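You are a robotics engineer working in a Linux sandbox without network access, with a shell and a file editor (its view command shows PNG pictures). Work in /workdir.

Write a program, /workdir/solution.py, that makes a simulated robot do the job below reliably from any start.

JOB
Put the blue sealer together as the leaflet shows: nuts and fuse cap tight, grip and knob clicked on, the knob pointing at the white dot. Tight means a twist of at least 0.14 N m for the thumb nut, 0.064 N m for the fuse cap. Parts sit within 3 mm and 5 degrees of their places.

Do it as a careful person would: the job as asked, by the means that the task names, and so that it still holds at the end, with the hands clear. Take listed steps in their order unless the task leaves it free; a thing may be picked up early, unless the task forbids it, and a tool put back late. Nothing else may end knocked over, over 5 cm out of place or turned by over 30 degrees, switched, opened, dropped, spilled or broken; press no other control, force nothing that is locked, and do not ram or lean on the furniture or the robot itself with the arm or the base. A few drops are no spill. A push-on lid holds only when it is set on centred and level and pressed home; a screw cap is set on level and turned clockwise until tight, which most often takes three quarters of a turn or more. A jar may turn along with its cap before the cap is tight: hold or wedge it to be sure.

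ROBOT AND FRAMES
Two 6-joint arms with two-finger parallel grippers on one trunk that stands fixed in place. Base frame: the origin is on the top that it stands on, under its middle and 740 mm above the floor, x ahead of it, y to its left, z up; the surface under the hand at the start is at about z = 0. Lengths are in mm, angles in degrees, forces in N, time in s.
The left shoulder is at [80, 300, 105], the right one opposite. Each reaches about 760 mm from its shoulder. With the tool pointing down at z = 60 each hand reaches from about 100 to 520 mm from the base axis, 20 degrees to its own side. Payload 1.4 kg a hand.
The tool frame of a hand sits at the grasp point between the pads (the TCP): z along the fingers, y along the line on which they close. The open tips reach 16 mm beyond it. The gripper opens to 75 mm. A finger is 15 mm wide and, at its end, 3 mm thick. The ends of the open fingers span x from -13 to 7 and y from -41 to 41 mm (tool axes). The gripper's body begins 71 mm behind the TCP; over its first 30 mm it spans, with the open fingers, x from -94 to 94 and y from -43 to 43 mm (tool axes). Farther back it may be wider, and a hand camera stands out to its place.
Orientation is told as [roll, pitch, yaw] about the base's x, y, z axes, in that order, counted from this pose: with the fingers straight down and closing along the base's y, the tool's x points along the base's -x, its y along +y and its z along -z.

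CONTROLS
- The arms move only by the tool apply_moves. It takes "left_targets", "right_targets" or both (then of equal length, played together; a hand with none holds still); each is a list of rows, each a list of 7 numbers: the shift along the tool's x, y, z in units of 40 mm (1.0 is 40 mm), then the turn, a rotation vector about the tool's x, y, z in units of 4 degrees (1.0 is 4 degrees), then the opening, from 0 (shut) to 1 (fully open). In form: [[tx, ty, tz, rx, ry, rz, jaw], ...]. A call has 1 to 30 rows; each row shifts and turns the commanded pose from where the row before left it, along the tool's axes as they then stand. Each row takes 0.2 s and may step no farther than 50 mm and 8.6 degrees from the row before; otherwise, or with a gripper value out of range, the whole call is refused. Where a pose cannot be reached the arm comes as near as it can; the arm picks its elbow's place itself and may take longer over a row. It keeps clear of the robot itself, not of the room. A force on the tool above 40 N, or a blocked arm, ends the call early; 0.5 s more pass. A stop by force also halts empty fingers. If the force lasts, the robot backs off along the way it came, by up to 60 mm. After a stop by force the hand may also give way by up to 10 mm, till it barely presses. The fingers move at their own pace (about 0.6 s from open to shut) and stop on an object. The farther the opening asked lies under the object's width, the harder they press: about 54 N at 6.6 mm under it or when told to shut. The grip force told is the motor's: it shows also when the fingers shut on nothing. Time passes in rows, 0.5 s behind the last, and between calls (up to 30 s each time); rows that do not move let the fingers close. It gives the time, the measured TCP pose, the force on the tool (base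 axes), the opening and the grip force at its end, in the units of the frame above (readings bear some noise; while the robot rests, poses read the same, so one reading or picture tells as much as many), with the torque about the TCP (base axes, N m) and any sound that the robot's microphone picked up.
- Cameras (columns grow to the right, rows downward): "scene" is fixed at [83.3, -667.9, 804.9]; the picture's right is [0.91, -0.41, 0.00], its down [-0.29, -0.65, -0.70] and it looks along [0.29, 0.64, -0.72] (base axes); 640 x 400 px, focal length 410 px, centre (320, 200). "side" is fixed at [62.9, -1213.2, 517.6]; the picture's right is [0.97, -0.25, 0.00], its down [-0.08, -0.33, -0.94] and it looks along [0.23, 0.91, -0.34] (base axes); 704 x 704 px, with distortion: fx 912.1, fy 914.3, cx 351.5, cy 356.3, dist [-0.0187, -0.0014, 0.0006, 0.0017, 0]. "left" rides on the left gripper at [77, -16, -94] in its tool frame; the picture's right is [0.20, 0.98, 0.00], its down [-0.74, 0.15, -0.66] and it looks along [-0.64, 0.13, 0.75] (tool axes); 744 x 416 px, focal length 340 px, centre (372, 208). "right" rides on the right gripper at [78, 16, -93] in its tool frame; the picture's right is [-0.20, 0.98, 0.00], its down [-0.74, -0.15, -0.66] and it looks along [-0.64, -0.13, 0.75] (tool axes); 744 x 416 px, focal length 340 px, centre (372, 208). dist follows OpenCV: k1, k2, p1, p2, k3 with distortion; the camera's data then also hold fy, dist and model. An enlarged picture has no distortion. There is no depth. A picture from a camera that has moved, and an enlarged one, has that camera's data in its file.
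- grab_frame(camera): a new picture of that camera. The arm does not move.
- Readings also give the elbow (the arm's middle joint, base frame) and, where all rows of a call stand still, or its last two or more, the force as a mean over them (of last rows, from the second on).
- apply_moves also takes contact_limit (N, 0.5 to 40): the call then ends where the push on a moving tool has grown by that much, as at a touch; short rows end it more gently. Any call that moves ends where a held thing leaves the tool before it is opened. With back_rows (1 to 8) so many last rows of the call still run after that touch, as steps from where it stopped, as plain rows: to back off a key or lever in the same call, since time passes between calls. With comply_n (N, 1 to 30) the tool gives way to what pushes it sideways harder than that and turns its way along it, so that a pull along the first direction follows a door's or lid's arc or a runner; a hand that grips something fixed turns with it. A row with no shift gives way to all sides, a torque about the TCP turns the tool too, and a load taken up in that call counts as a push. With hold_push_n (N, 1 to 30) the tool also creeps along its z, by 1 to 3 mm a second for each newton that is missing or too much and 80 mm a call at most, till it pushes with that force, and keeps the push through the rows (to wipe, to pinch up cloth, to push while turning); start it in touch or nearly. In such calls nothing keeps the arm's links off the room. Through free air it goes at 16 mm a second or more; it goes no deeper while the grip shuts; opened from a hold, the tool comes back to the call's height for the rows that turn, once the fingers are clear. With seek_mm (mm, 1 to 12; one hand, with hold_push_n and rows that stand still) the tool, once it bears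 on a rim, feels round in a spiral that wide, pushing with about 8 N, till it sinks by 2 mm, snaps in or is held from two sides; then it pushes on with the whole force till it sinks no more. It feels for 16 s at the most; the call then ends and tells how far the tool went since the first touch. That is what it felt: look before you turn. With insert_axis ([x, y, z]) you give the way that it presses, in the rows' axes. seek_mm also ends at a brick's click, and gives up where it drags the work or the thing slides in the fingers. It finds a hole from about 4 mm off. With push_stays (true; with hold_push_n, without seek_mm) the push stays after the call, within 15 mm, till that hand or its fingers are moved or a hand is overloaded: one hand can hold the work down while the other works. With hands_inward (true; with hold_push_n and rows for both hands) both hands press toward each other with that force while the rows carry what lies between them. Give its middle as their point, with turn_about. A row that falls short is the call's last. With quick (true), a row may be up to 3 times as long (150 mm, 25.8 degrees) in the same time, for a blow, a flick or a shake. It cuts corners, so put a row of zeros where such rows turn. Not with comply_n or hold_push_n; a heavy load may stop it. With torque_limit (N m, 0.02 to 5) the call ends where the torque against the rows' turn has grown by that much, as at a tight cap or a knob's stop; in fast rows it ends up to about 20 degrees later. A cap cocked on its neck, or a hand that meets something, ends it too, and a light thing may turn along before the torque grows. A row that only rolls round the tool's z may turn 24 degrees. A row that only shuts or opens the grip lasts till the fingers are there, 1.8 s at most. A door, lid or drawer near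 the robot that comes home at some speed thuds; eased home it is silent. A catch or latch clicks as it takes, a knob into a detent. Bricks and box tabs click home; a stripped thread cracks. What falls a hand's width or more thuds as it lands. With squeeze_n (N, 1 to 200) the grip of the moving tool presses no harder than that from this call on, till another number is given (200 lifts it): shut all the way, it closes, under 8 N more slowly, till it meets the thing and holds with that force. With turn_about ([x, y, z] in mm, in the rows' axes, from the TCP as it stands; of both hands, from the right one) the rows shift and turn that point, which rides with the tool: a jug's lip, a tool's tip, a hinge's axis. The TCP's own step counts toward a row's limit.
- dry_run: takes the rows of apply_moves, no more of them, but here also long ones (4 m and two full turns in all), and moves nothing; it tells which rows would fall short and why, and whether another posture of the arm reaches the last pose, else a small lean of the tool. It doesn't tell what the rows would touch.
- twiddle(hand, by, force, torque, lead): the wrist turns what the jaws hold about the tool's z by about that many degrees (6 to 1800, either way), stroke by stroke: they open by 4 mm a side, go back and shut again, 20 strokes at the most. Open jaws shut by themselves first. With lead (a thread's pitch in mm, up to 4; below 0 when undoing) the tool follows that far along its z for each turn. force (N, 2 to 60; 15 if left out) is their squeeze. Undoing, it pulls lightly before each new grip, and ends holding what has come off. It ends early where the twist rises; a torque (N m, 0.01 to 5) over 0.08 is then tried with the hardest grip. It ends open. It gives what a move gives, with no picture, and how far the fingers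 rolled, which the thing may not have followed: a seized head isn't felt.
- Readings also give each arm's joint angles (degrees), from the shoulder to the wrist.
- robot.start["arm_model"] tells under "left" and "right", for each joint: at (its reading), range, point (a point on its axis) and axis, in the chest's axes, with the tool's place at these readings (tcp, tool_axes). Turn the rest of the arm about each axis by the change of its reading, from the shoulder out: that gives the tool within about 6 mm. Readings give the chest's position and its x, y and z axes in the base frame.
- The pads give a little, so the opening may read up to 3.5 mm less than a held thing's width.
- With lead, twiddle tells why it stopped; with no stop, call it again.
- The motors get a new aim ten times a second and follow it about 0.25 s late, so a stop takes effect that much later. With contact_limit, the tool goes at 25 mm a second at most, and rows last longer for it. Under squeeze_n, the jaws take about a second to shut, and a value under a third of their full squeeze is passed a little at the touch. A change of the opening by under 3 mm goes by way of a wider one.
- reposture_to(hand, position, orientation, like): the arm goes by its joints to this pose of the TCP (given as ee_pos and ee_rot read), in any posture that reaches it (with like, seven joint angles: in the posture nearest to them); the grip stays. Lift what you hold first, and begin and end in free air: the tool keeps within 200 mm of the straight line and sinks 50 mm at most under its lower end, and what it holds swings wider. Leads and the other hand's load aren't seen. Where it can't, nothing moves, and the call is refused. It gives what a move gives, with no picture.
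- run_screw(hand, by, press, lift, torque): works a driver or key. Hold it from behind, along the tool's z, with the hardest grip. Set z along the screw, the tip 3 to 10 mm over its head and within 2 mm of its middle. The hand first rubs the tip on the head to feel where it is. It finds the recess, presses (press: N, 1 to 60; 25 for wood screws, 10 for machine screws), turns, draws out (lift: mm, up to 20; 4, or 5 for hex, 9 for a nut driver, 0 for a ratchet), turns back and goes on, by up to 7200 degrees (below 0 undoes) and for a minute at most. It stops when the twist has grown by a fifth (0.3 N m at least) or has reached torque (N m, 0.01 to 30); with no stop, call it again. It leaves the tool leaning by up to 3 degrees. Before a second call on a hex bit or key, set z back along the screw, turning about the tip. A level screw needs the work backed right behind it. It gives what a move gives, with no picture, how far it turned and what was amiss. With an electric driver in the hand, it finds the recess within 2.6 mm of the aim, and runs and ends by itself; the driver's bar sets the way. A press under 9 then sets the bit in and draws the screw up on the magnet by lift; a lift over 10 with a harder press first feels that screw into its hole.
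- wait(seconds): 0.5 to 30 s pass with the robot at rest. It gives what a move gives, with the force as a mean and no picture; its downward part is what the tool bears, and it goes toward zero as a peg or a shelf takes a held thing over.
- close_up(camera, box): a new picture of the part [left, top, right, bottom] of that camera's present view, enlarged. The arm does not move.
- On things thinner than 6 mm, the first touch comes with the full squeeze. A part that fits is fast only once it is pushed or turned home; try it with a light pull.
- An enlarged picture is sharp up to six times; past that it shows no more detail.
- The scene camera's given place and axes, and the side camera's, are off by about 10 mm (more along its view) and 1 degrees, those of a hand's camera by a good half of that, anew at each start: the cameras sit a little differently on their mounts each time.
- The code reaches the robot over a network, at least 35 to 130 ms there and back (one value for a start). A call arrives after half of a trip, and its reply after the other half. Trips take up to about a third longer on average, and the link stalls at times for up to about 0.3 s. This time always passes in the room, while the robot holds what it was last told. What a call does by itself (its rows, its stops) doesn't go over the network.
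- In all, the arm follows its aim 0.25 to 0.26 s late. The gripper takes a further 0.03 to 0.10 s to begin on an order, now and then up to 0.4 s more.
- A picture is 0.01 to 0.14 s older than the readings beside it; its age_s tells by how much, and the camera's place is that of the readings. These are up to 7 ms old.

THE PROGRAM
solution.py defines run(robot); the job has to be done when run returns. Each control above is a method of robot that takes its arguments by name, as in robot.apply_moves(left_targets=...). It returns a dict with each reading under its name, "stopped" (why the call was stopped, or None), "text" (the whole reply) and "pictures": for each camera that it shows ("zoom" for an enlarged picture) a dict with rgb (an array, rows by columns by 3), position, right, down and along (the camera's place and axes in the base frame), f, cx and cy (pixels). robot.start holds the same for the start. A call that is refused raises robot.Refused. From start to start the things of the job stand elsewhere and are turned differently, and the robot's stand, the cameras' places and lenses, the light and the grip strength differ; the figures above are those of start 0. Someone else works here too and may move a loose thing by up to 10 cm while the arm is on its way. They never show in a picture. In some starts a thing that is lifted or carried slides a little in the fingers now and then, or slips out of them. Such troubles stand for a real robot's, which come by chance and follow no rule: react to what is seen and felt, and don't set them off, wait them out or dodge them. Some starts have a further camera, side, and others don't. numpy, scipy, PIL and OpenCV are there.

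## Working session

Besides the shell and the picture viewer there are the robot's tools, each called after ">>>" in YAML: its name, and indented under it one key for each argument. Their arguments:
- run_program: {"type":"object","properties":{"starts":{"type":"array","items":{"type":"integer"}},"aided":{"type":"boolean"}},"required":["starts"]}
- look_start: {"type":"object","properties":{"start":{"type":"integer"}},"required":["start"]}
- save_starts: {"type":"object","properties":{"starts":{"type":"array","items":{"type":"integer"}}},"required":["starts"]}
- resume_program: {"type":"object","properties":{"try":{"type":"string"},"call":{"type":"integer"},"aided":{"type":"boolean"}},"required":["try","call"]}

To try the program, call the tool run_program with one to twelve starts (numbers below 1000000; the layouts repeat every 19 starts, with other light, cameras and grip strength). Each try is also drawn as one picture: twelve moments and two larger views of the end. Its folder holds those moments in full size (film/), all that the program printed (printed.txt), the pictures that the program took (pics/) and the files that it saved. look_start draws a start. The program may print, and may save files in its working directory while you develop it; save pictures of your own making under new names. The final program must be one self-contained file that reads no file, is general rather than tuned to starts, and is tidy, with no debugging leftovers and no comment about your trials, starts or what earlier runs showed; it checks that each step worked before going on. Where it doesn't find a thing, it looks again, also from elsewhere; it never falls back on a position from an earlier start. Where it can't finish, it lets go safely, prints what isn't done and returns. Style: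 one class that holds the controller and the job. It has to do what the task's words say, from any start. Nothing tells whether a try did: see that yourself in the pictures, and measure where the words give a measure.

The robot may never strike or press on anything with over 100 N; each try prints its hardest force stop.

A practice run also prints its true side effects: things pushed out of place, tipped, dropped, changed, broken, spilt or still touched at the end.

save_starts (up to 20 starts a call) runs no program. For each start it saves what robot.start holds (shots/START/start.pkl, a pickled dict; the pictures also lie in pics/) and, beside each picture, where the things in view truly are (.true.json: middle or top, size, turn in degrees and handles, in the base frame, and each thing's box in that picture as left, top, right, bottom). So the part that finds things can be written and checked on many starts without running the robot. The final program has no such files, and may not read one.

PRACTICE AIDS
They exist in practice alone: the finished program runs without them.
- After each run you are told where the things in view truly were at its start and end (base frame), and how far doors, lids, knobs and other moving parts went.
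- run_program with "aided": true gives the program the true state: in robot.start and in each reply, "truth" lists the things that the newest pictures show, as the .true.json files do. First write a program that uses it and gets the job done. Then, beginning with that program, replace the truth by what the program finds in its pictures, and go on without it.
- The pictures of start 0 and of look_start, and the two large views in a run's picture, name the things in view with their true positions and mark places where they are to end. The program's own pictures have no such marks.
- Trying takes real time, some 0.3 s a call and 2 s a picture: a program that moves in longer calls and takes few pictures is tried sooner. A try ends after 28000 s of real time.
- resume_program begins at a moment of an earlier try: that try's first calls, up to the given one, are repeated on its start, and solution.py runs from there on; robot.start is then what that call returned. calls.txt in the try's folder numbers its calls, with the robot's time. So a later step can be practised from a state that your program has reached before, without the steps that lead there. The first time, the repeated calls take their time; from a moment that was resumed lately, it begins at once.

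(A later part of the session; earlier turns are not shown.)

```bash
cd /workdir; cat src/d_job.py
```

```text
# ---------------------------------------------------------------- the job

FULL_OPENING = 75.0
ROW_MM, ROW_DEGREES = 42.0, 7.5
PARKED = np.array([0, -45, 15, -10, 0, 0.0])
FRICTION = np.array([0.25, 0.52, 0.46, 0.37, 0.35, 0.34])  # how far each joint trails its command
RUN_UP = np.array([0.75, 0.9, 0.9, -0.9, -0.8, 0.8])  # the way from just above a posture into it


class Setback(Exception):
    """A step did not work out and has to be tried anew."""


@dataclass(eq=False)
class Part:
    """A part that is not yet in its place: where it lies, if that is known, or how it is held."""
    kind: SimpleNamespace
    pose: np.ndarray = None
    in_hand: np.ndarray = None


class SealerAssembly:
    """Drives both arms through the assembly."""

    def __init__(self, robot):
        self.robot, self.reply = robot, robot.start
        self.random = np.random.default_rng(1)
        self.aim = {hand: read_tool(self.reply, hand) for hand in SIDES}
        self.jaw = dict.fromkeys(SIDES, FULL_OPENING)
        self.roots, self.offsets = dict(ROOTS), {hand: np.zeros(6) for hand in SIDES}
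        self.sag, self.arrivals = {hand: np.zeros(6) for hand in SIDES}, dict.fromkeys(SIDES, 0)
        self.mount = {hand: self.told_mount(hand) for hand in SIDES}
        self.load = dict.fromkeys(SIDES)
        self.base, self.sealer, self.fixtures = None, list(BASE), []
        self.parts = [Part(kind) for kind, _ in STEPS]
        self.first_mount, self.mistakes, self.survey_views = None, [], []
        self.limits = np.array([(-200, -390, 90), (570, 390, 800)], float)

    def note(self, *words):
        pass

    # -------- state

    def told_mount(self, hand):
        picture = self.robot.start["pictures"][hand]
        camera = shift(*picture["position"])
        camera[:3, :3] = Rotation.from_matrix(np.transpose([picture[k] for k in ("right", "down", "along")])).as_matrix()
        return inverse(self.aim[hand]) @ camera

    def joints(self, hand):
        return read_joints(self.reply, hand) + self.offsets[hand]

    def tool(self, hand):
        return tool_at(self.roots[hand], self.joints(hand))

    def opening(self, hand):
        return self.reply[hand + "_grip_width"]

    def call(self, control, **arguments):
        try:
            reply = getattr(self.robot, control)(**arguments)
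        except self.robot.Refused as refusal:
            raise Setback(f"{control} was refused: {refusal}") from refusal
        if "left_ee_pos" in reply:
            self.reply = reply
        return reply

    # -------- what is in the way

    def things(self, without=()):
        """The bodies and pose of everything that stands in the room."""
        loose = [(part.kind.bodies, part.pose) for part in self.parts if part.pose is not None and part not in without]
        return [(STAND, SAME)] + self.fixtures + loose + ([] if self.base is None else [(self.sealer, self.base)])

    def gaps(self, middles, radii, without=(), floor=True):
        """How far balls stay from the things, the walls and the table; beyond 30 mm, only roughly."""
        gaps = np.minimum(middles - self.limits[0], self.limits[1] - middles)[..., :2 + floor].min(-1) - radii
        radii = np.broadcast_to(radii, gaps.shape)
        for bodies, pose in self.things(without):
            corners = corners_of(bodies)
            near = length(middles - apply(pose, corners.mean(0))) - radii < length(corners - corners.mean(0)).max() + 30
            points, gap, radius = apply(inverse(pose), middles[near]), gaps[near], radii[near]
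            for body in bodies:
                beyond = abs(points - body.middle) - body.half
                gap = np.minimum(gap, length(beyond.clip(0)) + beyond.max(1).clip(None, 0) - radius)
            gaps[near] = gap
        return gaps

    def clearance(self, hand, joints, opening, load=(), without=(), other=None):
        """How far the arm, in each of the given postures, stays from everything; below zero where it can't be there."""
        joints = np.atleast_2d(joints)
        within = self.leeway(hand, joints) > 1
        middles, radii = arm_balls(hand, self.roots[hand], joints[within], opening, load)
        upper_arm, wrist = len(LINK_BALLS[1]), sum(len(LINK_BALLS[link]) for link in (1, 2, 3))
        gaps = np.c_[np.full((len(middles), upper_arm), np.inf), self.gaps(middles[:, upper_arm:], radii[upper_arm:], without)]
        others, sizes = arm_balls(OTHER[hand], self.roots[OTHER[hand]], self.joints(OTHER[hand]) if other is None else other, FULL_OPENING)
        big = radii > 8
        apart = cdist(middles[:, big].reshape(-1, 3), others[sizes > 8]) - sizes[sizes > 8]
        gaps[:, big] = np.minimum(gaps[:, big], apart.min(1).reshape(-1, big.sum()) - radii[big] - 25)
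        for i in range(upper_arm + 4):
            gaps[:, wrist:] = np.minimum(gaps[:, wrist:], length(middles[:, wrist:] - middles[:, i:i + 1]) - radii[wrist:] - radii[i])
        result = np.full(len(joints), -np.inf)
        result[within] = gaps.min(1)
        return result

    def leeway(self, hand, joints):
        """How many degrees a posture keeps from the ends of the joints' travel."""
        read = joints - self.offsets[hand]
        return np.nan_to_num(np.minimum(read - LOWEST, HIGHEST - read).min(-1), nan=-1)

    def load_balls(self, hand):
        part = self.load[hand]
        return () if part is None else np.c_[apply(part.in_hand, part.kind.balls[:, :3]), part.kind.balls[:, 3]]

    # -------- moving

    def play(self, hand, poses, **options):
        """Commands the tool through poses (as the robot reads them), in rows as long as may be."""
        rows = []
        for pose in poses:
            step = step_between(self.aim[hand], pose)
            count = int(max(length(step[:3]) / (ROW_MM + 6), length(step[3:]) / (ROW_DEGREES + 0.8))) + 1
            for waypoint in self.aim[hand] @ nudge(np.outer(np.arange(1, count + 1) / count, step)):
                rows.append([*map(float, step_between(self.aim[hand], waypoint) / [40, 40, 40, 4, 4, 4]), self.jaw[hand] / FULL_OPENING])
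                self.aim[hand] = waypoint
        for first in range(0, len(rows), 30):
            reply = self.call("apply_moves", **{hand + "_targets": rows[first:first + 30]}, **options)
            if reply["stopped"] or any("out of reach" in key for key in reply):
                self.aim[hand] = read_tool(reply, hand)
                return reply["stopped"] or "out of reach"
        return None

    def route(self, hand, goal):
        """Postures that lead to the goal, straight or by way of another, as clear of things as its ends allow."""
        start, load = self.joints(hand), self.load_balls(hand)
        opening = max(self.opening(hand), self.jaw[hand])
        ends = self.clearance(hand, np.array([start, goal]), opening, load)
        margin = np.minimum(np.nan_to_num(ends[0], neginf=-1e9) - 2 + np.arange(33), ends[1] - 2 + np.arange(33)[::-1])
        wildness = np.linspace(0, 1, 300)[:, None] ** 0.75
        vias = (start + goal) / 2 + wildness * (self.random.normal(size=(300, 6)) * [30, 45, 45, 40, 30, 30] - [0, 25, 5, -10, 0, 0])
        vias[1:] = vias[1:].clip(LOWEST + 8, HIGHEST - 8)
        room = self.clearance(hand, vias, opening, load)
        for needed in (np.minimum(margin, 15), np.minimum(margin, 6)):
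            for via in vias[room >= needed[16]]:
                path = np.vstack([np.linspace(start, via, 17)[:-1], np.linspace(via, goal, 17)])
                if all((self.clearance(hand, path[some], opening, load) >= needed[some]).all() for some in (np.s_[4::4], np.s_[1:])):
                    return path
        raise Setback("there is no free way")

    def go(self, hand, goal):
        """Moves through free air to a posture."""
        path = self.route(hand, goal)
        fine = np.vstack([np.linspace(a, b, 6)[1:] for a, b in zip(path, path[1:])])
        poses = tool_at(ROOTS[hand], fine - self.offsets[hand])
        steps = step_between(poses[:-1], poses[1:])
        effort = np.cumsum(np.maximum(length(steps[:, :3]) / ROW_MM, length(steps[:, 3:]) / ROW_DEGREES))
        marks = np.searchsorted(effort, np.linspace(0, effort[-1], int(effort[-1]) + 2)[1:-1])
        stopped = self.play(hand, [*poses[marks + 1], poses[-1]])
        self.sag[hand], self.arrivals[hand] = np.zeros(6), 0
        if stopped:
            raise Setback(f"the {hand} arm was stopped: {stopped}")

    def posture(self, hand, tool):
        """The posture for a pose of the tool, which is leaned outward if it has to be to get there."""
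        x, y, _ = place_of(inverse(self.roots[hand]) @ tool)
        radial = shift(*place_of(tool)) @ turn(Z, np.degrees(np.arctan2(y, x)))
        joints = joints_for(self.roots[hand], radial @ turn(Y, -np.arange(0, 40, 0.5)) @ inverse(radial) @ tool)
        within = self.leeway(hand, joints) > 1.5
        if not within.any():
            raise Setback("a pose is out of reach")
        return joints[within.argmax()]

    def steer(self, hand, postures, **options):
        """Leads the arm through postures, each joint aimed ahead by as much as sag and friction hold it back."""
        aims, trailing, heading = [], self.joints(hand), np.zeros(6)
        for posture in postures:
            moved = abs(posture - trailing) > 0.08
            heading, trailing = np.where(moved, np.sign(posture - trailing), heading), np.where(moved, posture, trailing)
            aims.append(posture + self.sag[hand] + FRICTION * heading - self.offsets[hand])
        stopped = self.play(hand, tool_at(ROOTS[hand], np.clip(aims, LOWEST, HIGHEST)), **options)
        if stopped:
            raise Setback(f"the {hand} arm was stopped: {stopped}")

    def glide(self, hand, *tools, pace=4.0):
        """Moves the tool on straight lines through poses, by `pace` mm or degrees a row."""
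        path = [self.tool(hand)]
        for tool in tools:
            step = step_between(path[-1], tool)
            count = int(max(length(step[:3]), length(step[3:])) / pace) + 1
            path += list(path[-1] @ nudge(np.outer(np.arange(1, count + 1) / count, step)))
        self.steer(hand, [self.posture(hand, tool) for tool in path[1:]])

    def arrive(self, hand, tool, within, points=((0, 0, 0),)):
        """Brings the tool to a pose near by, so that some points of it come within a distance of their places.
        The joints stick and have backlash, so they always come up to their angles from the same side."""
        goal = self.posture(hand, tool)
        places = apply(tool_at(self.roots[hand], goal), points)
        for attempt in range(6):
            self.steer(hand, goal - np.outer([1, 1, 2 / 3, 1 / 3, 0], RUN_UP))
            self.arrivals[hand] += 1
            self.sag[hand] += (goal - self.joints(hand)) / min(self.arrivals[hand], 3)
            miss = length((apply(self.tool(hand), points) - places) * [1, 1, 0.5]).max()
            self.note("arrive", attempt, miss, self.sag[hand].copy())
            if miss < within * (1 + attempt / 8):
                break

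    def grip(self, hand, opening, **options):
        self.jaw[hand] = min(opening, FULL_OPENING)
        self.play(hand, [self.aim[hand]], **options)

    # -------- looking

    def blockers(self, hand, tool, opening):
        """What may block the sight of a hand's camera: its own fingers first, then the arms."""
        other = links(self.roots[OTHER[hand]], self.joints(OTHER[hand]))
        own = links(self.roots[hand], joints_for(self.roots[hand], tool))
        return ([(hand_bodies(opening), tool, 1.0), (LINK_BODIES[1], own[1], 0), (hand_bodies(self.opening(OTHER[hand])), other[6], 2.0)]
                + [(bodies, other[link], 0) for link, bodies in LINK_BODIES.items()])

    def look(self, hand, at=None):
        """A new picture from a hand's camera, enlarged round the given points."""
        camera = self.tool(hand) @ self.mount[hand]
        if at is None:
            picture = self.call("grab_frame", camera=hand)["pictures"][hand]
        else:
            whole = make_view(self.robot.start["pictures"][hand], camera)
            pixels = project(whole, at).clip(0, whole.size)
            half = whole.size / 2 * np.clip((np.ptp(pixels, axis=0) / whole.size).max(), 0.25, 1)
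            middle = ((pixels.min(0) + pixels.max(0)) / 2).clip(half, whole.size - half)
            picture = self.call("close_up", camera=hand, box=[round(x) for x in (*middle - half, *middle + half)])["pictures"]["zoom"]
        view = make_view(picture, camera, self.blockers(hand, self.tool(hand), self.opening(hand)))
        view.hand, view.read = hand, read_joints(self.reply, hand)
        return view

    def park(self, hand):
        if abs(self.joints(hand) - PARKED).max() > 8:
            self.go(hand, PARKED)

    def vantage(self, hand, points, distance, worth=None, unlike=(), across=False):
        """A posture from which a hand's camera sees the points well, from above or `across` the other camera's
        line of sight, and how well it sees each. Postures far from those in `unlike` are preferred."""
        count = 5000 if across else 2500
        worth = np.ones(len(points)) if worth is None else worth
        lens = make_view(self.robot.start["pictures"][hand], self.mount[hand], [(hand_bodies(self.jaw[hand]), SAME, 4.0)])
        pixels = grid(np.arange(4, lens.size[0], 8), np.arange(4, lens.size[1], 8))
        rays = np.c_[(pixels - lens.centre) / lens.focal, np.ones(len(pixels))]
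        free = np.pad(in_sight(lens, apply(lens.camera, 400 * rays)).reshape(lens.size // 8), 1)
        aims = points[self.random.choice(len(points), count, p=worth / worth.sum())]
        azimuth = np.degrees(np.arctan2(aims[:, 1] - 300 * SIDES[hand], aims[:, 0] - 60))
        pitch, lean, roll, right, down, far = self.random.uniform(
            (-60, -45 - 20 * across, -112, -0.5, -0.5, distance[0]), (15, 45 + 20 * across, 112, 0.5, -0.1, distance[1]), (count, 6)).T
        tools = turn(Z, azimuth) @ turn(Y, pitch) @ turn(X, lean) @ turn(Z, roll) @ DOWN
        sights = unit(np.c_[right, down, np.ones(count)]) * far[:, None]
        tools = shift(*(aims - apply(tools @ lens.camera, sights[:, None])[:, 0]).T) @ tools
        joints = joints_for(self.roots[hand], tools)
        reached = ((joints > LOWEST + 8) & (joints < HIGHEST - 8)).all(1)
        joints, cameras = joints[reached], tools[reached] @ lens.camera
        local = apply(inverse(cameras), points)
        u, v = np.moveaxis(((local[..., :2] / local[..., 2:].clip(1) * lens.focal + lens.centre) // 8 + 1).clip(0, np.array(free.shape) - 1).astype(int), -1, 0)
        steep = (cameras[:, None, 2, 3] - points[:, 2]) / length(local)
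        angle = (steep - 0.4) / 0.4
        if across:
            other = unit(place_of(self.tool(OTHER[hand]) @ self.mount[OTHER[hand]]) - points)
            angle = length(np.cross(unit(place_of(cameras)[:, None] - points), other)) ** 2 * np.interp(steep, [0.15, 0.35, 0.6, 0.9], [0, 1, 1, 0.5])
        quality = free[u, v] * angle.clip(0, 1) * (np.mean(distance) / length(local)).clip(0, 1) ** (2 - across)
        liking = 1 - abs(joints - self.joints(hand)).max(1) / 900
        if len(unlike):
            liking = np.min([length((joints - other) * [1, 1, 1, 1, 1, 0.5]).clip(0, 70) for other in unlike], 0)
        ranked = np.argsort(-(quality @ worth) * liking)[:700]
        ranked = ranked[self.clearance(hand, joints[ranked], self.jaw[hand], self.load_balls(hand)) > 20][:40 if across else 10]
        if not len(ranked):
            raise Setback("there is no place to look from")
        arms = self.blockers(hand, self.tool(hand), self.jaw[hand])[2:] + [(*thing, 0) for thing in self.things(self.parts)]
        for i in ranked:
            lens.camera = cameras[i]
            lens.blockers = arms + [(LINK_BODIES[1], links(self.roots[hand], joints[i])[1], 0)]
            quality[i] *= in_sight(lens, points + UP)
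        best = max(ranked, key=lambda i: quality[i] @ worth * liking[i])
        return joints[best], quality[best]

    # -------- calibration

    def calibrate_mount(self, hand):
        """Finds where a hand's camera sits from the way it sees the fingers."""
        fingers = hand_bodies(self.opening(hand))
        tips = [(x, y, z) for x, z in ((0, 28), (0, -25)) for y in (-52, 52)]
        views = [self.look(hand), self.look(hand, apply(self.tool(hand), tips))]
        for view in views:
            view.camera, view.blockers = self.mount[hand], []
        shifts = grid(*[np.arange(-18, 18.1, 1.5)] * 3, [0], [0], [0])
        tool, score = fit(views, fingers, SAME, (6, 6, 6, 0.35, 0.35, 0.35), 10, search(views[:1], fingers, SAME, shifts, 2.5)[0])
        if score < 0.4:
            raise Setback("the fingers were not made out")
        self.mount[hand] = inverse(tool) @ self.mount[hand]

    def locate_base(self, view):
        """The base's pose in a picture, wherever it stands, or None."""
        slack = (40, 40, 40, 6, 6, 6)

        def merit(pose):
            return likeness(view, self.sealer, pose) * (abs(pose[2, 3] - BASE_HEIGHT) < 45 and pose[2, 2] > 0.98)

        if self.base is not None:
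            pose = fit([view], self.sealer, self.base, slack, 8)[0]
            if merit(pose) > 0.5:
                return pose
        blueness = LOGS[cv2.blur(view.rgb, (7, 7))] @ TINTS["blue"]
        blue = cv2.morphologyEx(np.uint8(blueness - np.median(blueness) > 0.5), cv2.MORPH_CLOSE, np.ones((11, 11)))
        thickness = cv2.distanceTransform(blue, cv2.DIST_L2, 3)
        middle = on_level(view, np.array(np.unravel_index(thickness.argmax(), thickness.shape)[::-1]), 35)
        pixel = view.focal / length(middle - place_of(view.camera))
        guesses = shift(*middle[:2], BASE_HEIGHT) @ turn(Z, np.arange(0, 360, 7.5)) @ shift(-15, 30)
        coarse = [search([view], BASE[:2], guess, steps_round(guess, view, spaced(64, 8), spaced(30, 30), along=spaced(104, 8)), 5 * pixel, 60)
                  for guess in guesses]
        found = []
        for guess, _ in sorted(coarse, key=lambda result: -result[1])[:6]:
            for bodies, size in ((BASE[:2], 4), (self.sealer, 3), (self.sealer, 1.5)):
                steps = steps_round(guess, view, spaced(2 * size, size), spaced(6 * size, 3 * size), spaced(size, size), spaced(size, size / 2))
                guess = search([view], bodies, guess, steps, 0.8 * size * pixel)[0]
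            found.append(fit([view], self.sealer, guess, slack, 10)[0])
        pose = max(found, key=merit)
        self.note("base", merit(pose))
        return pose if merit(pose) > 0.45 else None

    def calibrate_arms(self, poses, sightings, views):
        """Finds the errors of the arms, and the poses of things on the table, that explain the sightings best.
        A sighting is a view, the number of a thing, some points of it and the pose in which the camera saw it."""
        spread = np.r_[1, 1, 1, 3, 2, 3, 0.5, 0.3, 0.5, 0.35, 0.35, 0.35, 15, 6, 4, 0.7, 0.7, 0.01]
        hands, reads, things, marks, seen = map(np.array, zip(*[
            (view.hand, view.read, thing, mark, apply(pose, mark)[0]) for view, thing, points, pose in sightings for mark in points]))
        first = {hand: read_joints(self.robot.start, hand) for hand in SIDES}

        def adopt(values):
            for hand, (offsets, mount, root) in zip(SIDES, (values[:36].reshape(2, 18) * spread).reshape(2, 3, 6)):
                self.offsets[hand], self.mount[hand] = offsets, nudge(mount) @ self.first_mount[hand]
                self.roots[hand] = ROOTS[hand] @ nudge(root)
            x, y, yaw = values[36:].reshape(-1, 3).T * 50
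            return shift(*(place_of(poses) + np.c_[x, y, 0 * x]).T) @ turn(Z, yaw) @ shift(*-place_of(poses).T) @ poses

        def misfit(values):
            points, misfits = apply(adopt(values)[things], marks[:, None]), [values]
            for hand in SIDES:
                mine = hands == hand
                tools = tool_at(self.roots[hand], np.vstack([first[hand], reads[mine]]) + self.offsets[hand])
                expected = apply(inverse(tools[1:] @ self.mount[hand]), points[mine])[:, 0]
                misfits += [(place_of(tools[0]) - self.robot.start[hand + "_ee_pos"]) / 4,
                            ((unit(expected) - unit(seen[mine])) * length(seen[mine])[:, None]).ravel()]
            return np.concatenate(misfits)

        solution = least_squares(misfit, np.zeros(36 + 3 * len(poses)), loss="soft_l1", f_scale=2, max_nfev=25)
        poses = adopt(solution.x)
        self.note("misfit", len(sightings), np.sqrt(np.mean(solution.fun[len(solution.x):] ** 2)), np.median(abs(solution.fun[len(solution.x):])))
        for view in views:
            tool = tool_at(self.roots[view.hand], view.read + self.offsets[view.hand])
            view.camera, view.blockers[0] = tool @ self.mount[view.hand], (hand_bodies(FULL_OPENING), tool, 1.5)
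        return poses

    def calibrate(self):
        """Finds the base and looks at it from several postures of each arm."""
        for hand in SIDES:
            self.play(hand, [shift(z=25) @ self.aim[hand]])
            self.park(hand)
            self.calibrate_mount(hand)
        self.first_mount, sightings, views = dict(self.mount), [], self.survey_views
        table = grid(np.arange(250, 500, 40), np.arange(-300, 420, 40), [BASE_HEIGHT])
        unseen = np.ones(len(table))
        for hand in SIDES:
            tried = []
            while sum(view.hand == hand for view, *_ in sightings) < 4:
                if len(tried) > 12:
                    raise Setback("the base was not found")
                if self.base is None:
                    joints, quality = self.vantage(hand, table, (300, 450), unseen)
                    unseen *= 1 - 0.7 * quality
                else:
                    top = apply(self.base, grid([-125, -60, 20, 90, 160], [-85, -40, 0, 40], [0]))
                    joints, _ = self.vantage(hand, top, (180, 400), unlike=tried)
                tried.append(joints)
                self.go(hand, joints)
                views.append(self.look(hand))
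                pose = self.locate_base(views[-1])
                if pose is not None:
                    sightings.append((views[-1], 0, marks_of(BASE), inverse(views[-1].camera) @ pose))
                    self.base, = self.calibrate_arms(levelled(pose, BASE_HEIGHT)[None], sightings, views)
            self.park(hand)

    def recalibrate(self, views):
        """Calibrates the arms anew, with all things that have been found as landmarks."""
        parts = [part for part in self.parts if part.pose is not None and part.kind.name not in (PIN.name, FUSE.name)]
        things = [(BASE, self.base), *self.fixtures, *((part.kind.bodies, part.pose) for part in parts)]
        sightings = []
        for number, ((bodies, pose), part) in enumerate(zip(things, [None] * (len(things) - len(parts)) + parts)):
            slack = (10, 10, 10, 2, 2, 2) if part is None else (5, 5, 1, 0.3, 0.3, 2)
            for view in best_views(self.screened(views, [part], bodies), bodies, pose, 16 if part is None else 5):
                guess = search([view], bodies, pose, steps_round(pose, view, spaced(9, 1.5)), 1.3)[0]
                guess = fit([view], bodies, guess, slack, 5)[0]
                if likeness(view, bodies, guess) > 0.5:
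                    sightings.append((view, number, marks_of(bodies), inverse(view.camera) @ guess))
        self.base, *poses = self.calibrate_arms(np.array([pose for _, pose in things]), sightings, views)
        self.fixtures = [(bodies, poses.pop(0)) for bodies, _ in self.fixtures]
        for part in parts:
            part.pose = poses.pop(0)
```

```bash
cd /workdir; cat src/e_find.py src/f_plan.py src/g_handle.py
```

```text
    # -------- finding things

    def screened(self, views, without=(), model=None):
        """The views, with all known things but some counted as blocking the sight."""
        things = [(bodies[:2], pose, 2.0) for bodies, pose in self.things(without) if bodies is not BOARD and bodies[0] is not (model or [None])[0]]
        return [SimpleNamespace(**{**vars(view), "blockers": view.blockers + things}) for view in views]

    def find_leaflet(self, views):
        found = []
        for y in (-100, 0, 100):
            foot = shift(self.base[0, 3] + 110, self.base[1, 3] + y)
            x, y, yaw = grid(spaced(96, 12), spaced(60, 12), spaced(9, 3)).T
            steps = step_between(foot @ LEANING, shift(x, y) @ foot @ turn(Z, yaw) @ LEANING)
            found.append(search(views, LEAFLET[:1], foot @ LEANING, steps, 6))
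        pose, score = fit(views, LEAFLET[:1], max(found, key=lambda result: result[1])[0], (9, 9, 3, 0.2, 0.2, 3), 14)
        return pose if score > 0.45 else None

    def find_wall(self, views):
        """How far to the left the table ends at the wall, or None."""
        first = self.base[1, 3] + 200
        flats = flattened(views, ((60, 660), (first, first + 400)), 0, 2)
        lines = -sum(edge_field(logs, TINTS["any"], 1) * share for logs, share in flats).real.mean(1)
        return first + 2 * np.argmax(lines > 0.9 * lines.max()) if lines.max() > 0.25 else None

    def spot(self, views, bodies, rest, period, area):
        """The poses and scores of what looks like a model that rests on the table, the best first."""
        radius = length(corners_of(bodies)[:, :2]).max()
        guesses = [guess for guess, _ in scan(views, bodies, rest, area, period, 6 if radius > 90 else 30)]
        if period == 360 and radius > 90:
            guesses += [guess @ turn(Z, 180) for guess in guesses]
        yaws = spaced(300 / radius * (radius > 30), 150 / radius)
        x, y, yaw = grid(spaced(7.5, 1.5), spaced(7.5, 1.5), yaws).T
        steps = step_between(rest, shift(x, y) @ turn(Z, yaw) @ rest)

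        def mean(sightings):
            scores = sorted(score for score, _, _ in sightings)[-2:]
            return np.mean(scores) * (0.8 + 0.1 * len(scores)) if scores else 0

        def sighting(view, guess):
            guess = pointed(view, guess) if bodies is KNOB.bodies else guess
            pose = fit([view], bodies, guess, (3, 3, 1, 0.3, 0.3, 4), 3, axes=SAME)[0]
            return likeness(view, bodies, pose), pose, view

        found = [[(*search([view], bodies, guess, steps, 1.1)[::-1], view) for view in best_views(views, bodies, guess, 3)] for guess in guesses]
        found = [[sighting(view, guess) for _, guess, view in sightings] for sightings in sorted(found, key=mean)[-12:] if sightings]
        return [(max(sightings, key=lambda seen: seen[0])[1], mean(sightings)) for sightings in sorted(found, key=mean)[::-1]]

    @property
    def board(self):
        return next((pose for bodies, pose in self.fixtures if bodies is BOARD), None)

    def work_area(self):
        return np.array([(15, self.limits[1, 0] - 20), (self.base[1, 3] - 480, self.limits[1, 1])])

    def find_parts(self, views, kinds, area, least):
        """Looks through pictures for the parts whose places are not known."""
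        for kind in kinds:
            missing = [part for part in self.parts if part.kind is kind and part.pose is None and part.in_hand is None]
            if not missing:
                continue
            seen = self.screened(views)
            found = [result for rest in kind.rests for result in self.spot(seen, kind.bodies, rest, kind.period, area)]
            if self.board is not None and kind is PIN:
                corners = apply(self.board, corners_of(BOARD[:1]))[:, :2]
                found += self.spot(seen, kind.bodies, shift(z=8) @ kind.rests[0], kind.period, np.c_[corners.min(0), corners.max(0)])
            for pose, score in sorted(found, key=lambda result: -result[1]):
                free = self.gaps(apply(pose, kind.balls[[0, -1] if kind is ELEMENT else slice(None), :3]), 0, floor=False).min() > 2
                self.note(kind.name, place_of(pose), score, free)
                if missing and free and score > least and not any(other is kind and length(place_of(pose) - at) < 10 for other, at in self.mistakes):
                    missing.pop().pose = pose

    def look_round(self, hand, cells, unseen):
        """Takes a picture of those cells of the table that have been seen least."""
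        self.park(OTHER[hand])
        self.go(hand, self.vantage(hand, cells, (260, 400), unseen + 1e-6)[0])
        return self.look(hand)

    def coverage(self, views, cells):
        """For each cell of the table, how much is left to be seen of it (1: all)."""
        unseen = 1.0 * (self.gaps(cells + 25 * UP, 0, self.parts, floor=False) > 0)
        for view in self.screened(views, self.parts):
            sight = place_of(view.camera) - cells
            seen = np.min([in_sight(view, cells + corner) for corner in grid([-15, 15], [-15, 15], [12])], 0)
            unseen *= 1 - 0.8 * seen * ((unit(sight)[:, 2] - 0.4) / 0.4).clip(0, 1) * (400 / length(sight)).clip(0, 1) ** 2
        return unseen

    def sweep(self, views, area, count):
        """Adds pictures of a part of the table, about `count` with each hand."""
        cells = grid(*(np.arange(low + 20, high - 10, 25) for low, high in area), [0])
        for hand in sorted(SIDES, key=lambda hand: abs(self.joints(hand) - PARKED).max() < 8):
            mine = cells[:, 1] * SIDES[hand] > -60
            for _ in range(round(2 * count * mine.mean())):
                views.append(self.look_round(hand, cells[mine], self.coverage(views, cells[mine]) ** 2))

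    def survey(self):
        """Finds the leaflet, the wall, the board and the parts."""
        views, leaflet, wall = self.survey_views, None, None
        self.limits[:, 1] = -600, max(self.limits[1, 1], self.base[1, 3] + 300)
        for _ in range(4):
            leaflet, wall = self.find_leaflet(self.screened(views)), self.find_wall(self.screened(views))
            if leaflet is not None and wall is not None:
                break
            self.sweep(views, self.work_area() + [(0, 0), (300, 150)], 1)
        else:
            raise Setback("the leaflet or the wall was not found")
        self.fixtures.append((LEAFLET, leaflet))
        self.limits[1, :2] = leaflet[0, 3] + 200, wall
        self.sweep(views, self.work_area(), 4)
        for least in (0.6, 0.5, 0.4):
            boards = [] if self.board is not None else self.spot(self.screened(views), BOARD, SAME, 360, self.work_area())
            if boards and boards[0][1] > 0.45:
                self.fixtures.append((BOARD, boards[0][0]))
            self.find_parts(views, (LEVER, BAR, ELEMENT, GRIP, NUT, COVER, STRIP, KNOB, CAP, PIN), self.work_area(), least)
            self.recalibrate(views)
            if self.board is not None:
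                next(part for part in self.parts if part.kind is FUSE).pose = self.board @ shift(-60, -30, 8)
            if all(part.pose is not None for part in self.parts):
                break
            self.sweep(views, self.work_area(), 2)
        self.limits[0, Z] = 0

    def refind(self, view, part, reach):
        """The pose of a part that lies within `reach` of where it was, and how well the picture shows it."""
        kind, pose = part.kind, part.pose
        view, = self.screened([view], [part])
        pixel = view.focal / length(place_of(view.camera) - place_of(pose))
        for size in (reach / 6, reach / 18):
            x, y, yaw = grid(spaced(6.1 * size, size), spaced(6.1 * size, size), spaced(4.1 * size * kind.long, size)).T
            middle = shift(*place_of(pose))
            steps = step_between(pose, shift(x, y) @ middle @ turn(Z, yaw) @ inverse(middle) @ pose)
            pose = search([view], kind.bodies, pose, steps, max(1, 0.6 * size * pixel))[0]
        pose = pointed(view, pose) if kind is KNOB else pose
        pose = fit([view], kind.bodies, pose, (3, 3, 1.5, 0.4, 0.4, 4), max(4, 1.2 * pixel), axes=SAME)[0]
        return pose, likeness(view, kind.bodies, pose)

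    def examine(self, part, hand):
        """Has a close look at a part from above, to make sure of it and of how it lies."""
        kind = part.kind
        points = apply(part.pose, grid(*np.linspace(kind.low - 6, kind.high + 6, 3).T))
        self.park(OTHER[hand])
        self.go(hand, self.vantage(hand, points, (190, 270))[0])
        view = self.look(hand, points + 12 * unit(points - points.mean(0)))
        view.part = self.parts.index(part)
        found = [self.refind(view, part, 12)]
        if kind is LEVER:
            part.pose = part.pose @ turn(Z, 180)
            found.append(self.refind(view, part, 12))
        part.pose, score = max(found, key=lambda result: result[1])
        view.pose = part.pose
        self.note("examined", kind.name, [result[1] for result in found])
        return score

    # -------- planning

    def toil(self, hand, tools, lift):
        """How hard it is for a hand to be at each of some poses and to lift from there."""
        steep = -tools[..., 2, 2] > 0.57
        toil, tools = np.full(steep.shape, np.inf), tools[steep]
        joints = joints_for(self.roots[hand], tools)
        leeway = np.minimum(self.leeway(hand, joints), self.leeway(hand, joints_for(self.roots[hand], shift(*lift) @ tools)))
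        tilt = np.degrees(np.arccos(-tools[:, 2, 2].clip(-1, 1)))
        toil[steep] = np.where(leeway > 4, (tilt / 25) ** 2 + (1 - leeway / 20).clip(0) ** 2 + (joints[:, 5] / 150) ** 2, np.inf)
        return toil

    def options(self, hand, part, poses, lifts, room, allowed=True):
        """For each grasp, the toil at the best of some poses of a part at which the hand keeps clear of things,
        and that pose. The hand has to be clear, with `room` beside the part, after each of the lifts too."""
        kind = part.kind
        tools = poses[:, None] @ kind.grasps
        toil = np.where(allowed, self.toil(hand, tools, lifts[-1]) + kind.awkward / 2, np.inf)
        costs, ranked = np.full(toil.shape, np.inf), np.argsort(toil, axis=None)[:np.isfinite(toil).sum()]
        for first in range(0, len(ranked), 400):
            some = np.unravel_index(ranked[first:first + 400], toil.shape)
            clear = np.min([self.clearance(hand, joints_for(self.roots[hand], shift(*lift) @ tools[some]), kind.width + 2 * room, (), [part], PARKED)
                            for lift in lifts], 0)
            costs[some] = toil[some] + np.where(clear > 0.3, 2 / clear.clip(1), np.inf)
            if np.isfinite(costs).sum() > 100:
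                break
        return costs.min(0), poses[costs.argmin(0)]

    def taking(self, hand, part, pose):
        return self.options(hand, part, pose @ part.kind.turns, np.outer([0, 20], UP), 4)

    def fitting(self, hand, part, goal):
        kind = part.kind
        lifts = np.outer([kind.drop, kind.entry + 8], self.base[:3, :3] @ kind.way)
        return self.options(hand, part, self.base @ goal @ kind.turns, lifts, 2, ~kind.rough)

    def resting_places(self, part):
        """Poses on the table where a part may be set down, well clear of all else."""
        kind, middle = part.kind, 0.6 * self.base[1, 3]
        x, y, yaw = self.random.uniform((130, middle - 300, 0), (480, middle + 300, kind.period), (700, 3)).T
        poses = shift(x, y) @ turn(Z, yaw) @ kind.rests[-1]
        gaps = self.gaps(apply(poses, kind.balls[:, :3]), kind.balls[:, 3], [part], floor=False).min(1)
        return poses[(gaps > 22) & (y > self.base[1, 3] - 330)][:200]

    def plan(self, parts, goal):
        """Which of some like parts to take next, with which hand and grasp, and where to put it:
        at its goal or, where a new grasp or the other hand does better, at a place on the table."""
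        kind, plans = parts[0].kind, []
        fits = {hand: self.fitting(hand, parts[0], goal) for hand in SIDES}
        takes = {(part, hand): self.taking(hand, part, part.pose) for part in parts for hand in SIDES}

        def consider(puts, extra, final):
            for (part, hand), (costs, poses) in takes.items():
                total = costs + puts[hand][0]
                best = total.argmin()
                plans.append(SimpleNamespace(cost=total[best] + extra, part=part, hand=hand, grasp=kind.grasps[best],
                                             start=poses[best], end=puts[hand][1][best], final=final))

        def roughly(hand, costs):
            best = np.argsort(costs)[:40]
            tools = (places[:, None] @ kind.turns[::2 - kind.long])[:, :, None] @ kind.grasps[best]
            return (self.toil(hand, tools, 20 * UP) + costs[best]).min((1, 2))

        consider(fits, 0, True)
        if min(plan.cost for plan in plans) > 4:
            places = self.resting_places(parts[0])
            there = np.min([roughly(hand, costs) for (_, hand), (costs, _) in takes.items()], 0)
            onward = np.min([roughly(hand, fits[hand][0]) for hand in SIDES], 0)
            for place in places[np.argsort(there + onward.clip(0, 20))[:5]]:
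                puts = {hand: self.taking(hand, parts[0], place) for hand in SIDES}
                consider(puts, 1.5 + min(20, *((puts[hand][0] + fits[hand][0]).min() for hand in SIDES)), False)
        best = min(plans, key=lambda plan: plan.cost)
        if not np.isfinite(best.cost):
            raise Setback(f"the {kind.name} can't be brought to its place")
        return best

    # -------- handling

    def surroundings(self, kind, pose, margin):
        return apply(pose, grid(*np.transpose([kind.low - margin, kind.high + margin])))

    def pick(self, plan):
        """Takes hold of a part and lifts it."""
        hand, part, kind = plan.hand, plan.part, plan.part.kind
        self.park(OTHER[hand])
        part.pose, grasp = plan.start, plan.grasp
        above = self.posture(hand, part.pose @ grasp @ shift(z=-45))
        openings = np.arange(min(kind.width + 40, FULL_OPENING), kind.width + 7, -8)
        self.jaw[hand] = max(openings, key=lambda opening: min(8, self.clearance(hand, above, opening)[0]))
        self.go(hand, above)
        view = self.look(hand, self.surroundings(kind, part.pose, 14))
        pose, score = self.refind(view, part, 7)
        self.note("before", kind.name, score, step_between(part.pose, pose), view.n, pose)
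        if score < 0.25:
            raise Setback(f"the {kind.name} is not where it was")
        part.pose, tool = pose, pose @ grasp
        goal = self.posture(hand, tool)
        openings = np.arange(kind.width + 14, kind.width + 5, -2)
        self.jaw[hand] = max(openings, key=lambda opening: min(3, self.clearance(hand, goal, opening, (), [part])[0]))
        deep = (apply(inverse(grasp), [grasp[:3, 3] * [1, 1, 0] + kind.high * UP])[0, Z] - TIP - 4).clip(-22, -7)
        self.glide(hand, tool @ shift(z=deep - 12), pace=10)
        self.arrive(hand, tool @ shift(z=deep), 1.3)
        self.glide(hand, tool, pace=2.5)
        self.grip(hand, 0, squeeze_n=kind.squeeze)
        part.in_hand = inverse(self.tool(hand)) @ pose
        part.in_hand[Y, 3] -= apply(part.in_hand, [(grasp @ shift(z=TIP - 3))[:3, 3]])[0, Y]
        self.note("gripped", kind.name, self.opening(hand), step_between(inverse(grasp), part.in_hand))
        if not -4.5 < self.opening(hand) - kind.width < 3:
            raise Setback(f"the {kind.name} was not caught")
        part.pose, self.load[hand] = None, part
        self.glide(hand, shift(z=16) @ self.tool(hand))
        self.glide(hand, shift(z=30) @ self.tool(hand), pace=10)

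    def sight_base(self, hand, points):
        """A whole picture, one enlarged round some points, and the base's pose as they show it."""
        views = [self.look(hand), self.look(hand, points)]
        loads = [(part.kind.bodies, self.tool(holder) @ part.in_hand, 2.0) for holder, part in self.load.items() if part is not None]
        seen = [SimpleNamespace(**{**vars(view), "blockers": view.blockers + loads}) for view in views]
        guess, slack = levelled(self.base, BASE_HEIGHT), (12, 12, 5, 0.8, 0.8, 3)
        pose = search(seen[:1], self.sealer, self.base, steps_round(self.base, seen[0], spaced(8, 1), spaced(4, 4), yaw=spaced(1.5, 1.5)), 1.5)[0]
        pose = fit(seen[:1], self.sealer, guess, slack, 6, pose)[0]
        pose, score = fit(seen, self.sealer, guess, slack, 5, pose)
        self.note("base", score, step_between(guess, pose), views[0].n, pose)
        if score < 0.3:
            raise Setback("the base was not made out")
        return views, pose

    def observe(self, hand, points, watched=True):
        """Pictures of work on the base from the working hand and from the other, brought into line by the base."""
        views, self.base = self.sight_base(hand, points)
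        if watched:
            more, base = self.sight_base(OTHER[hand], points)
            for view in more:
                view.camera = self.base @ inverse(base) @ view.camera
            views += more
        for view in views:
            view.blockers = view.blockers + [(self.sealer, self.base, -0.5)]
        return views

    def watch(self, hand, kind, pose):
        """Sends a hand to where its camera sees a part from another side than the other hand's does."""
        points = apply(pose, grid(np.linspace(kind.low[X], kind.high[X], 5), [0], [kind.high[Z]]))
        self.jaw[hand] = FULL_OPENING
        self.go(hand, self.vantage(hand, np.vstack([points, points - 15 * UP]), (200, 400), across=True)[0])

    def sight_load(self, hand, views):
        """Brings up to date how a part sits in the hand."""
        part, tool = self.load[hand], self.tool(hand)
        kind, guess = part.kind, tool @ part.in_hand
        pinch = tool @ shift(z=TIP - 4)
        x, z, tilt = grid(spaced(6, 0.6), spaced(4.8, 0.8), spaced(6, 1.5)).T
        steps = step_between(guess, pinch @ shift(x, 0, z) @ turn(Y, tilt) @ inverse(pinch) @ guess)
        pose = search(views[1::2], kind.bodies, guess, steps, 2.5)[0]
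        pose, score = fit(views if kind.long else views[1::2], kind.bodies, guess, (3, 1, 2, 1, 2, 1.5), 6, pose, tool)
        self.note("load", kind.name, score, step_between(guess, pose), [v.n for v in views], pose, self.base, [likeness(v, kind.bodies, pose) for v in views[1::2]])
        part.in_hand = inverse(tool) @ pose

    def tool_for(self, hand, goal, lift):
        """The tool's pose that holds its load `lift` short of a goal on the base."""
        part = self.load[hand]
        return self.base @ shift(*lift * part.kind.way) @ goal @ inverse(part.in_hand)

    def misses(self, kind, pose, goal):
        """How far a part's ends are from their places at most: along the way that it comes, and across it."""
        ends = grid([kind.low[X], kind.high[X]] if kind.long else [0], [0], [0])
        gaps = apply(inverse(self.base) @ pose, ends) - apply(goal, ends)
        return (gaps @ kind.way).max(), length(np.cross(gaps, kind.way)).max()

    def measure(self, hand, goal):
        """Looks at the load and the base, and tells how the load misses its goal."""
        part = self.load[hand]
        points = [self.surroundings(part.kind, pose, 8) for pose in (self.base @ goal, self.tool(hand) @ part.in_hand)]
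        self.sight_load(hand, self.observe(hand, np.vstack(points)))
        self.note("misses", *self.misses(part.kind, self.tool(hand) @ part.in_hand, goal), step_between(self.base @ goal, self.tool(hand) @ part.in_hand))
        return self.misses(part.kind, self.tool(hand) @ part.in_hand, goal)

    def line_up(self, hand, goal):
        """Brings the load just in front of its place."""
        part = self.load[hand]
        for attempt in range(3):
            self.arrive(hand, self.tool_for(hand, goal, part.kind.entry + 2.5), 0.6, apply(part.in_hand, part.kind.balls[:, :3]))
            if self.measure(hand, goal)[1] < 0.9:
                break

    def let_go(self, hand, back=40):
        part = self.load[hand]
        self.grip(hand, part.kind.width + 8)
        self.load[hand], part.pose, part.in_hand = None, self.tool(hand) @ part.in_hand, None
        self.glide(hand, shift(z=12) @ self.tool(hand), pace=3)
        self.glide(hand, shift(z=back - 12) @ self.tool(hand), pace=10)

    def inspect(self, hand, kind, goal):
        """How a part sits relative to its place, and how well the pictures show it there."""
        self.grip(hand, FULL_OPENING)
        views = self.observe(hand, self.surroundings(kind, self.base @ goal, 12))
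        guess = self.base @ goal
        steps = step_between(guess, self.base @ shift(*np.outer(np.arange(-2, kind.entry + 2, 0.5), kind.way).T) @ goal)
        pose = search(views[1::2], kind.bodies, guess, steps, 2)[0]
        pose, score = fit(views if kind.long else views[1::2], kind.bodies, pose, (2, 2, 3, 2, 2, 2), 8)
        self.note("inspect", kind.name, score, step_between(guess, pose), [v.n for v in views], pose, self.base, [likeness(v, kind.bodies, pose) for v in views[1::2]])
        return step_between(guess, pose), score
```

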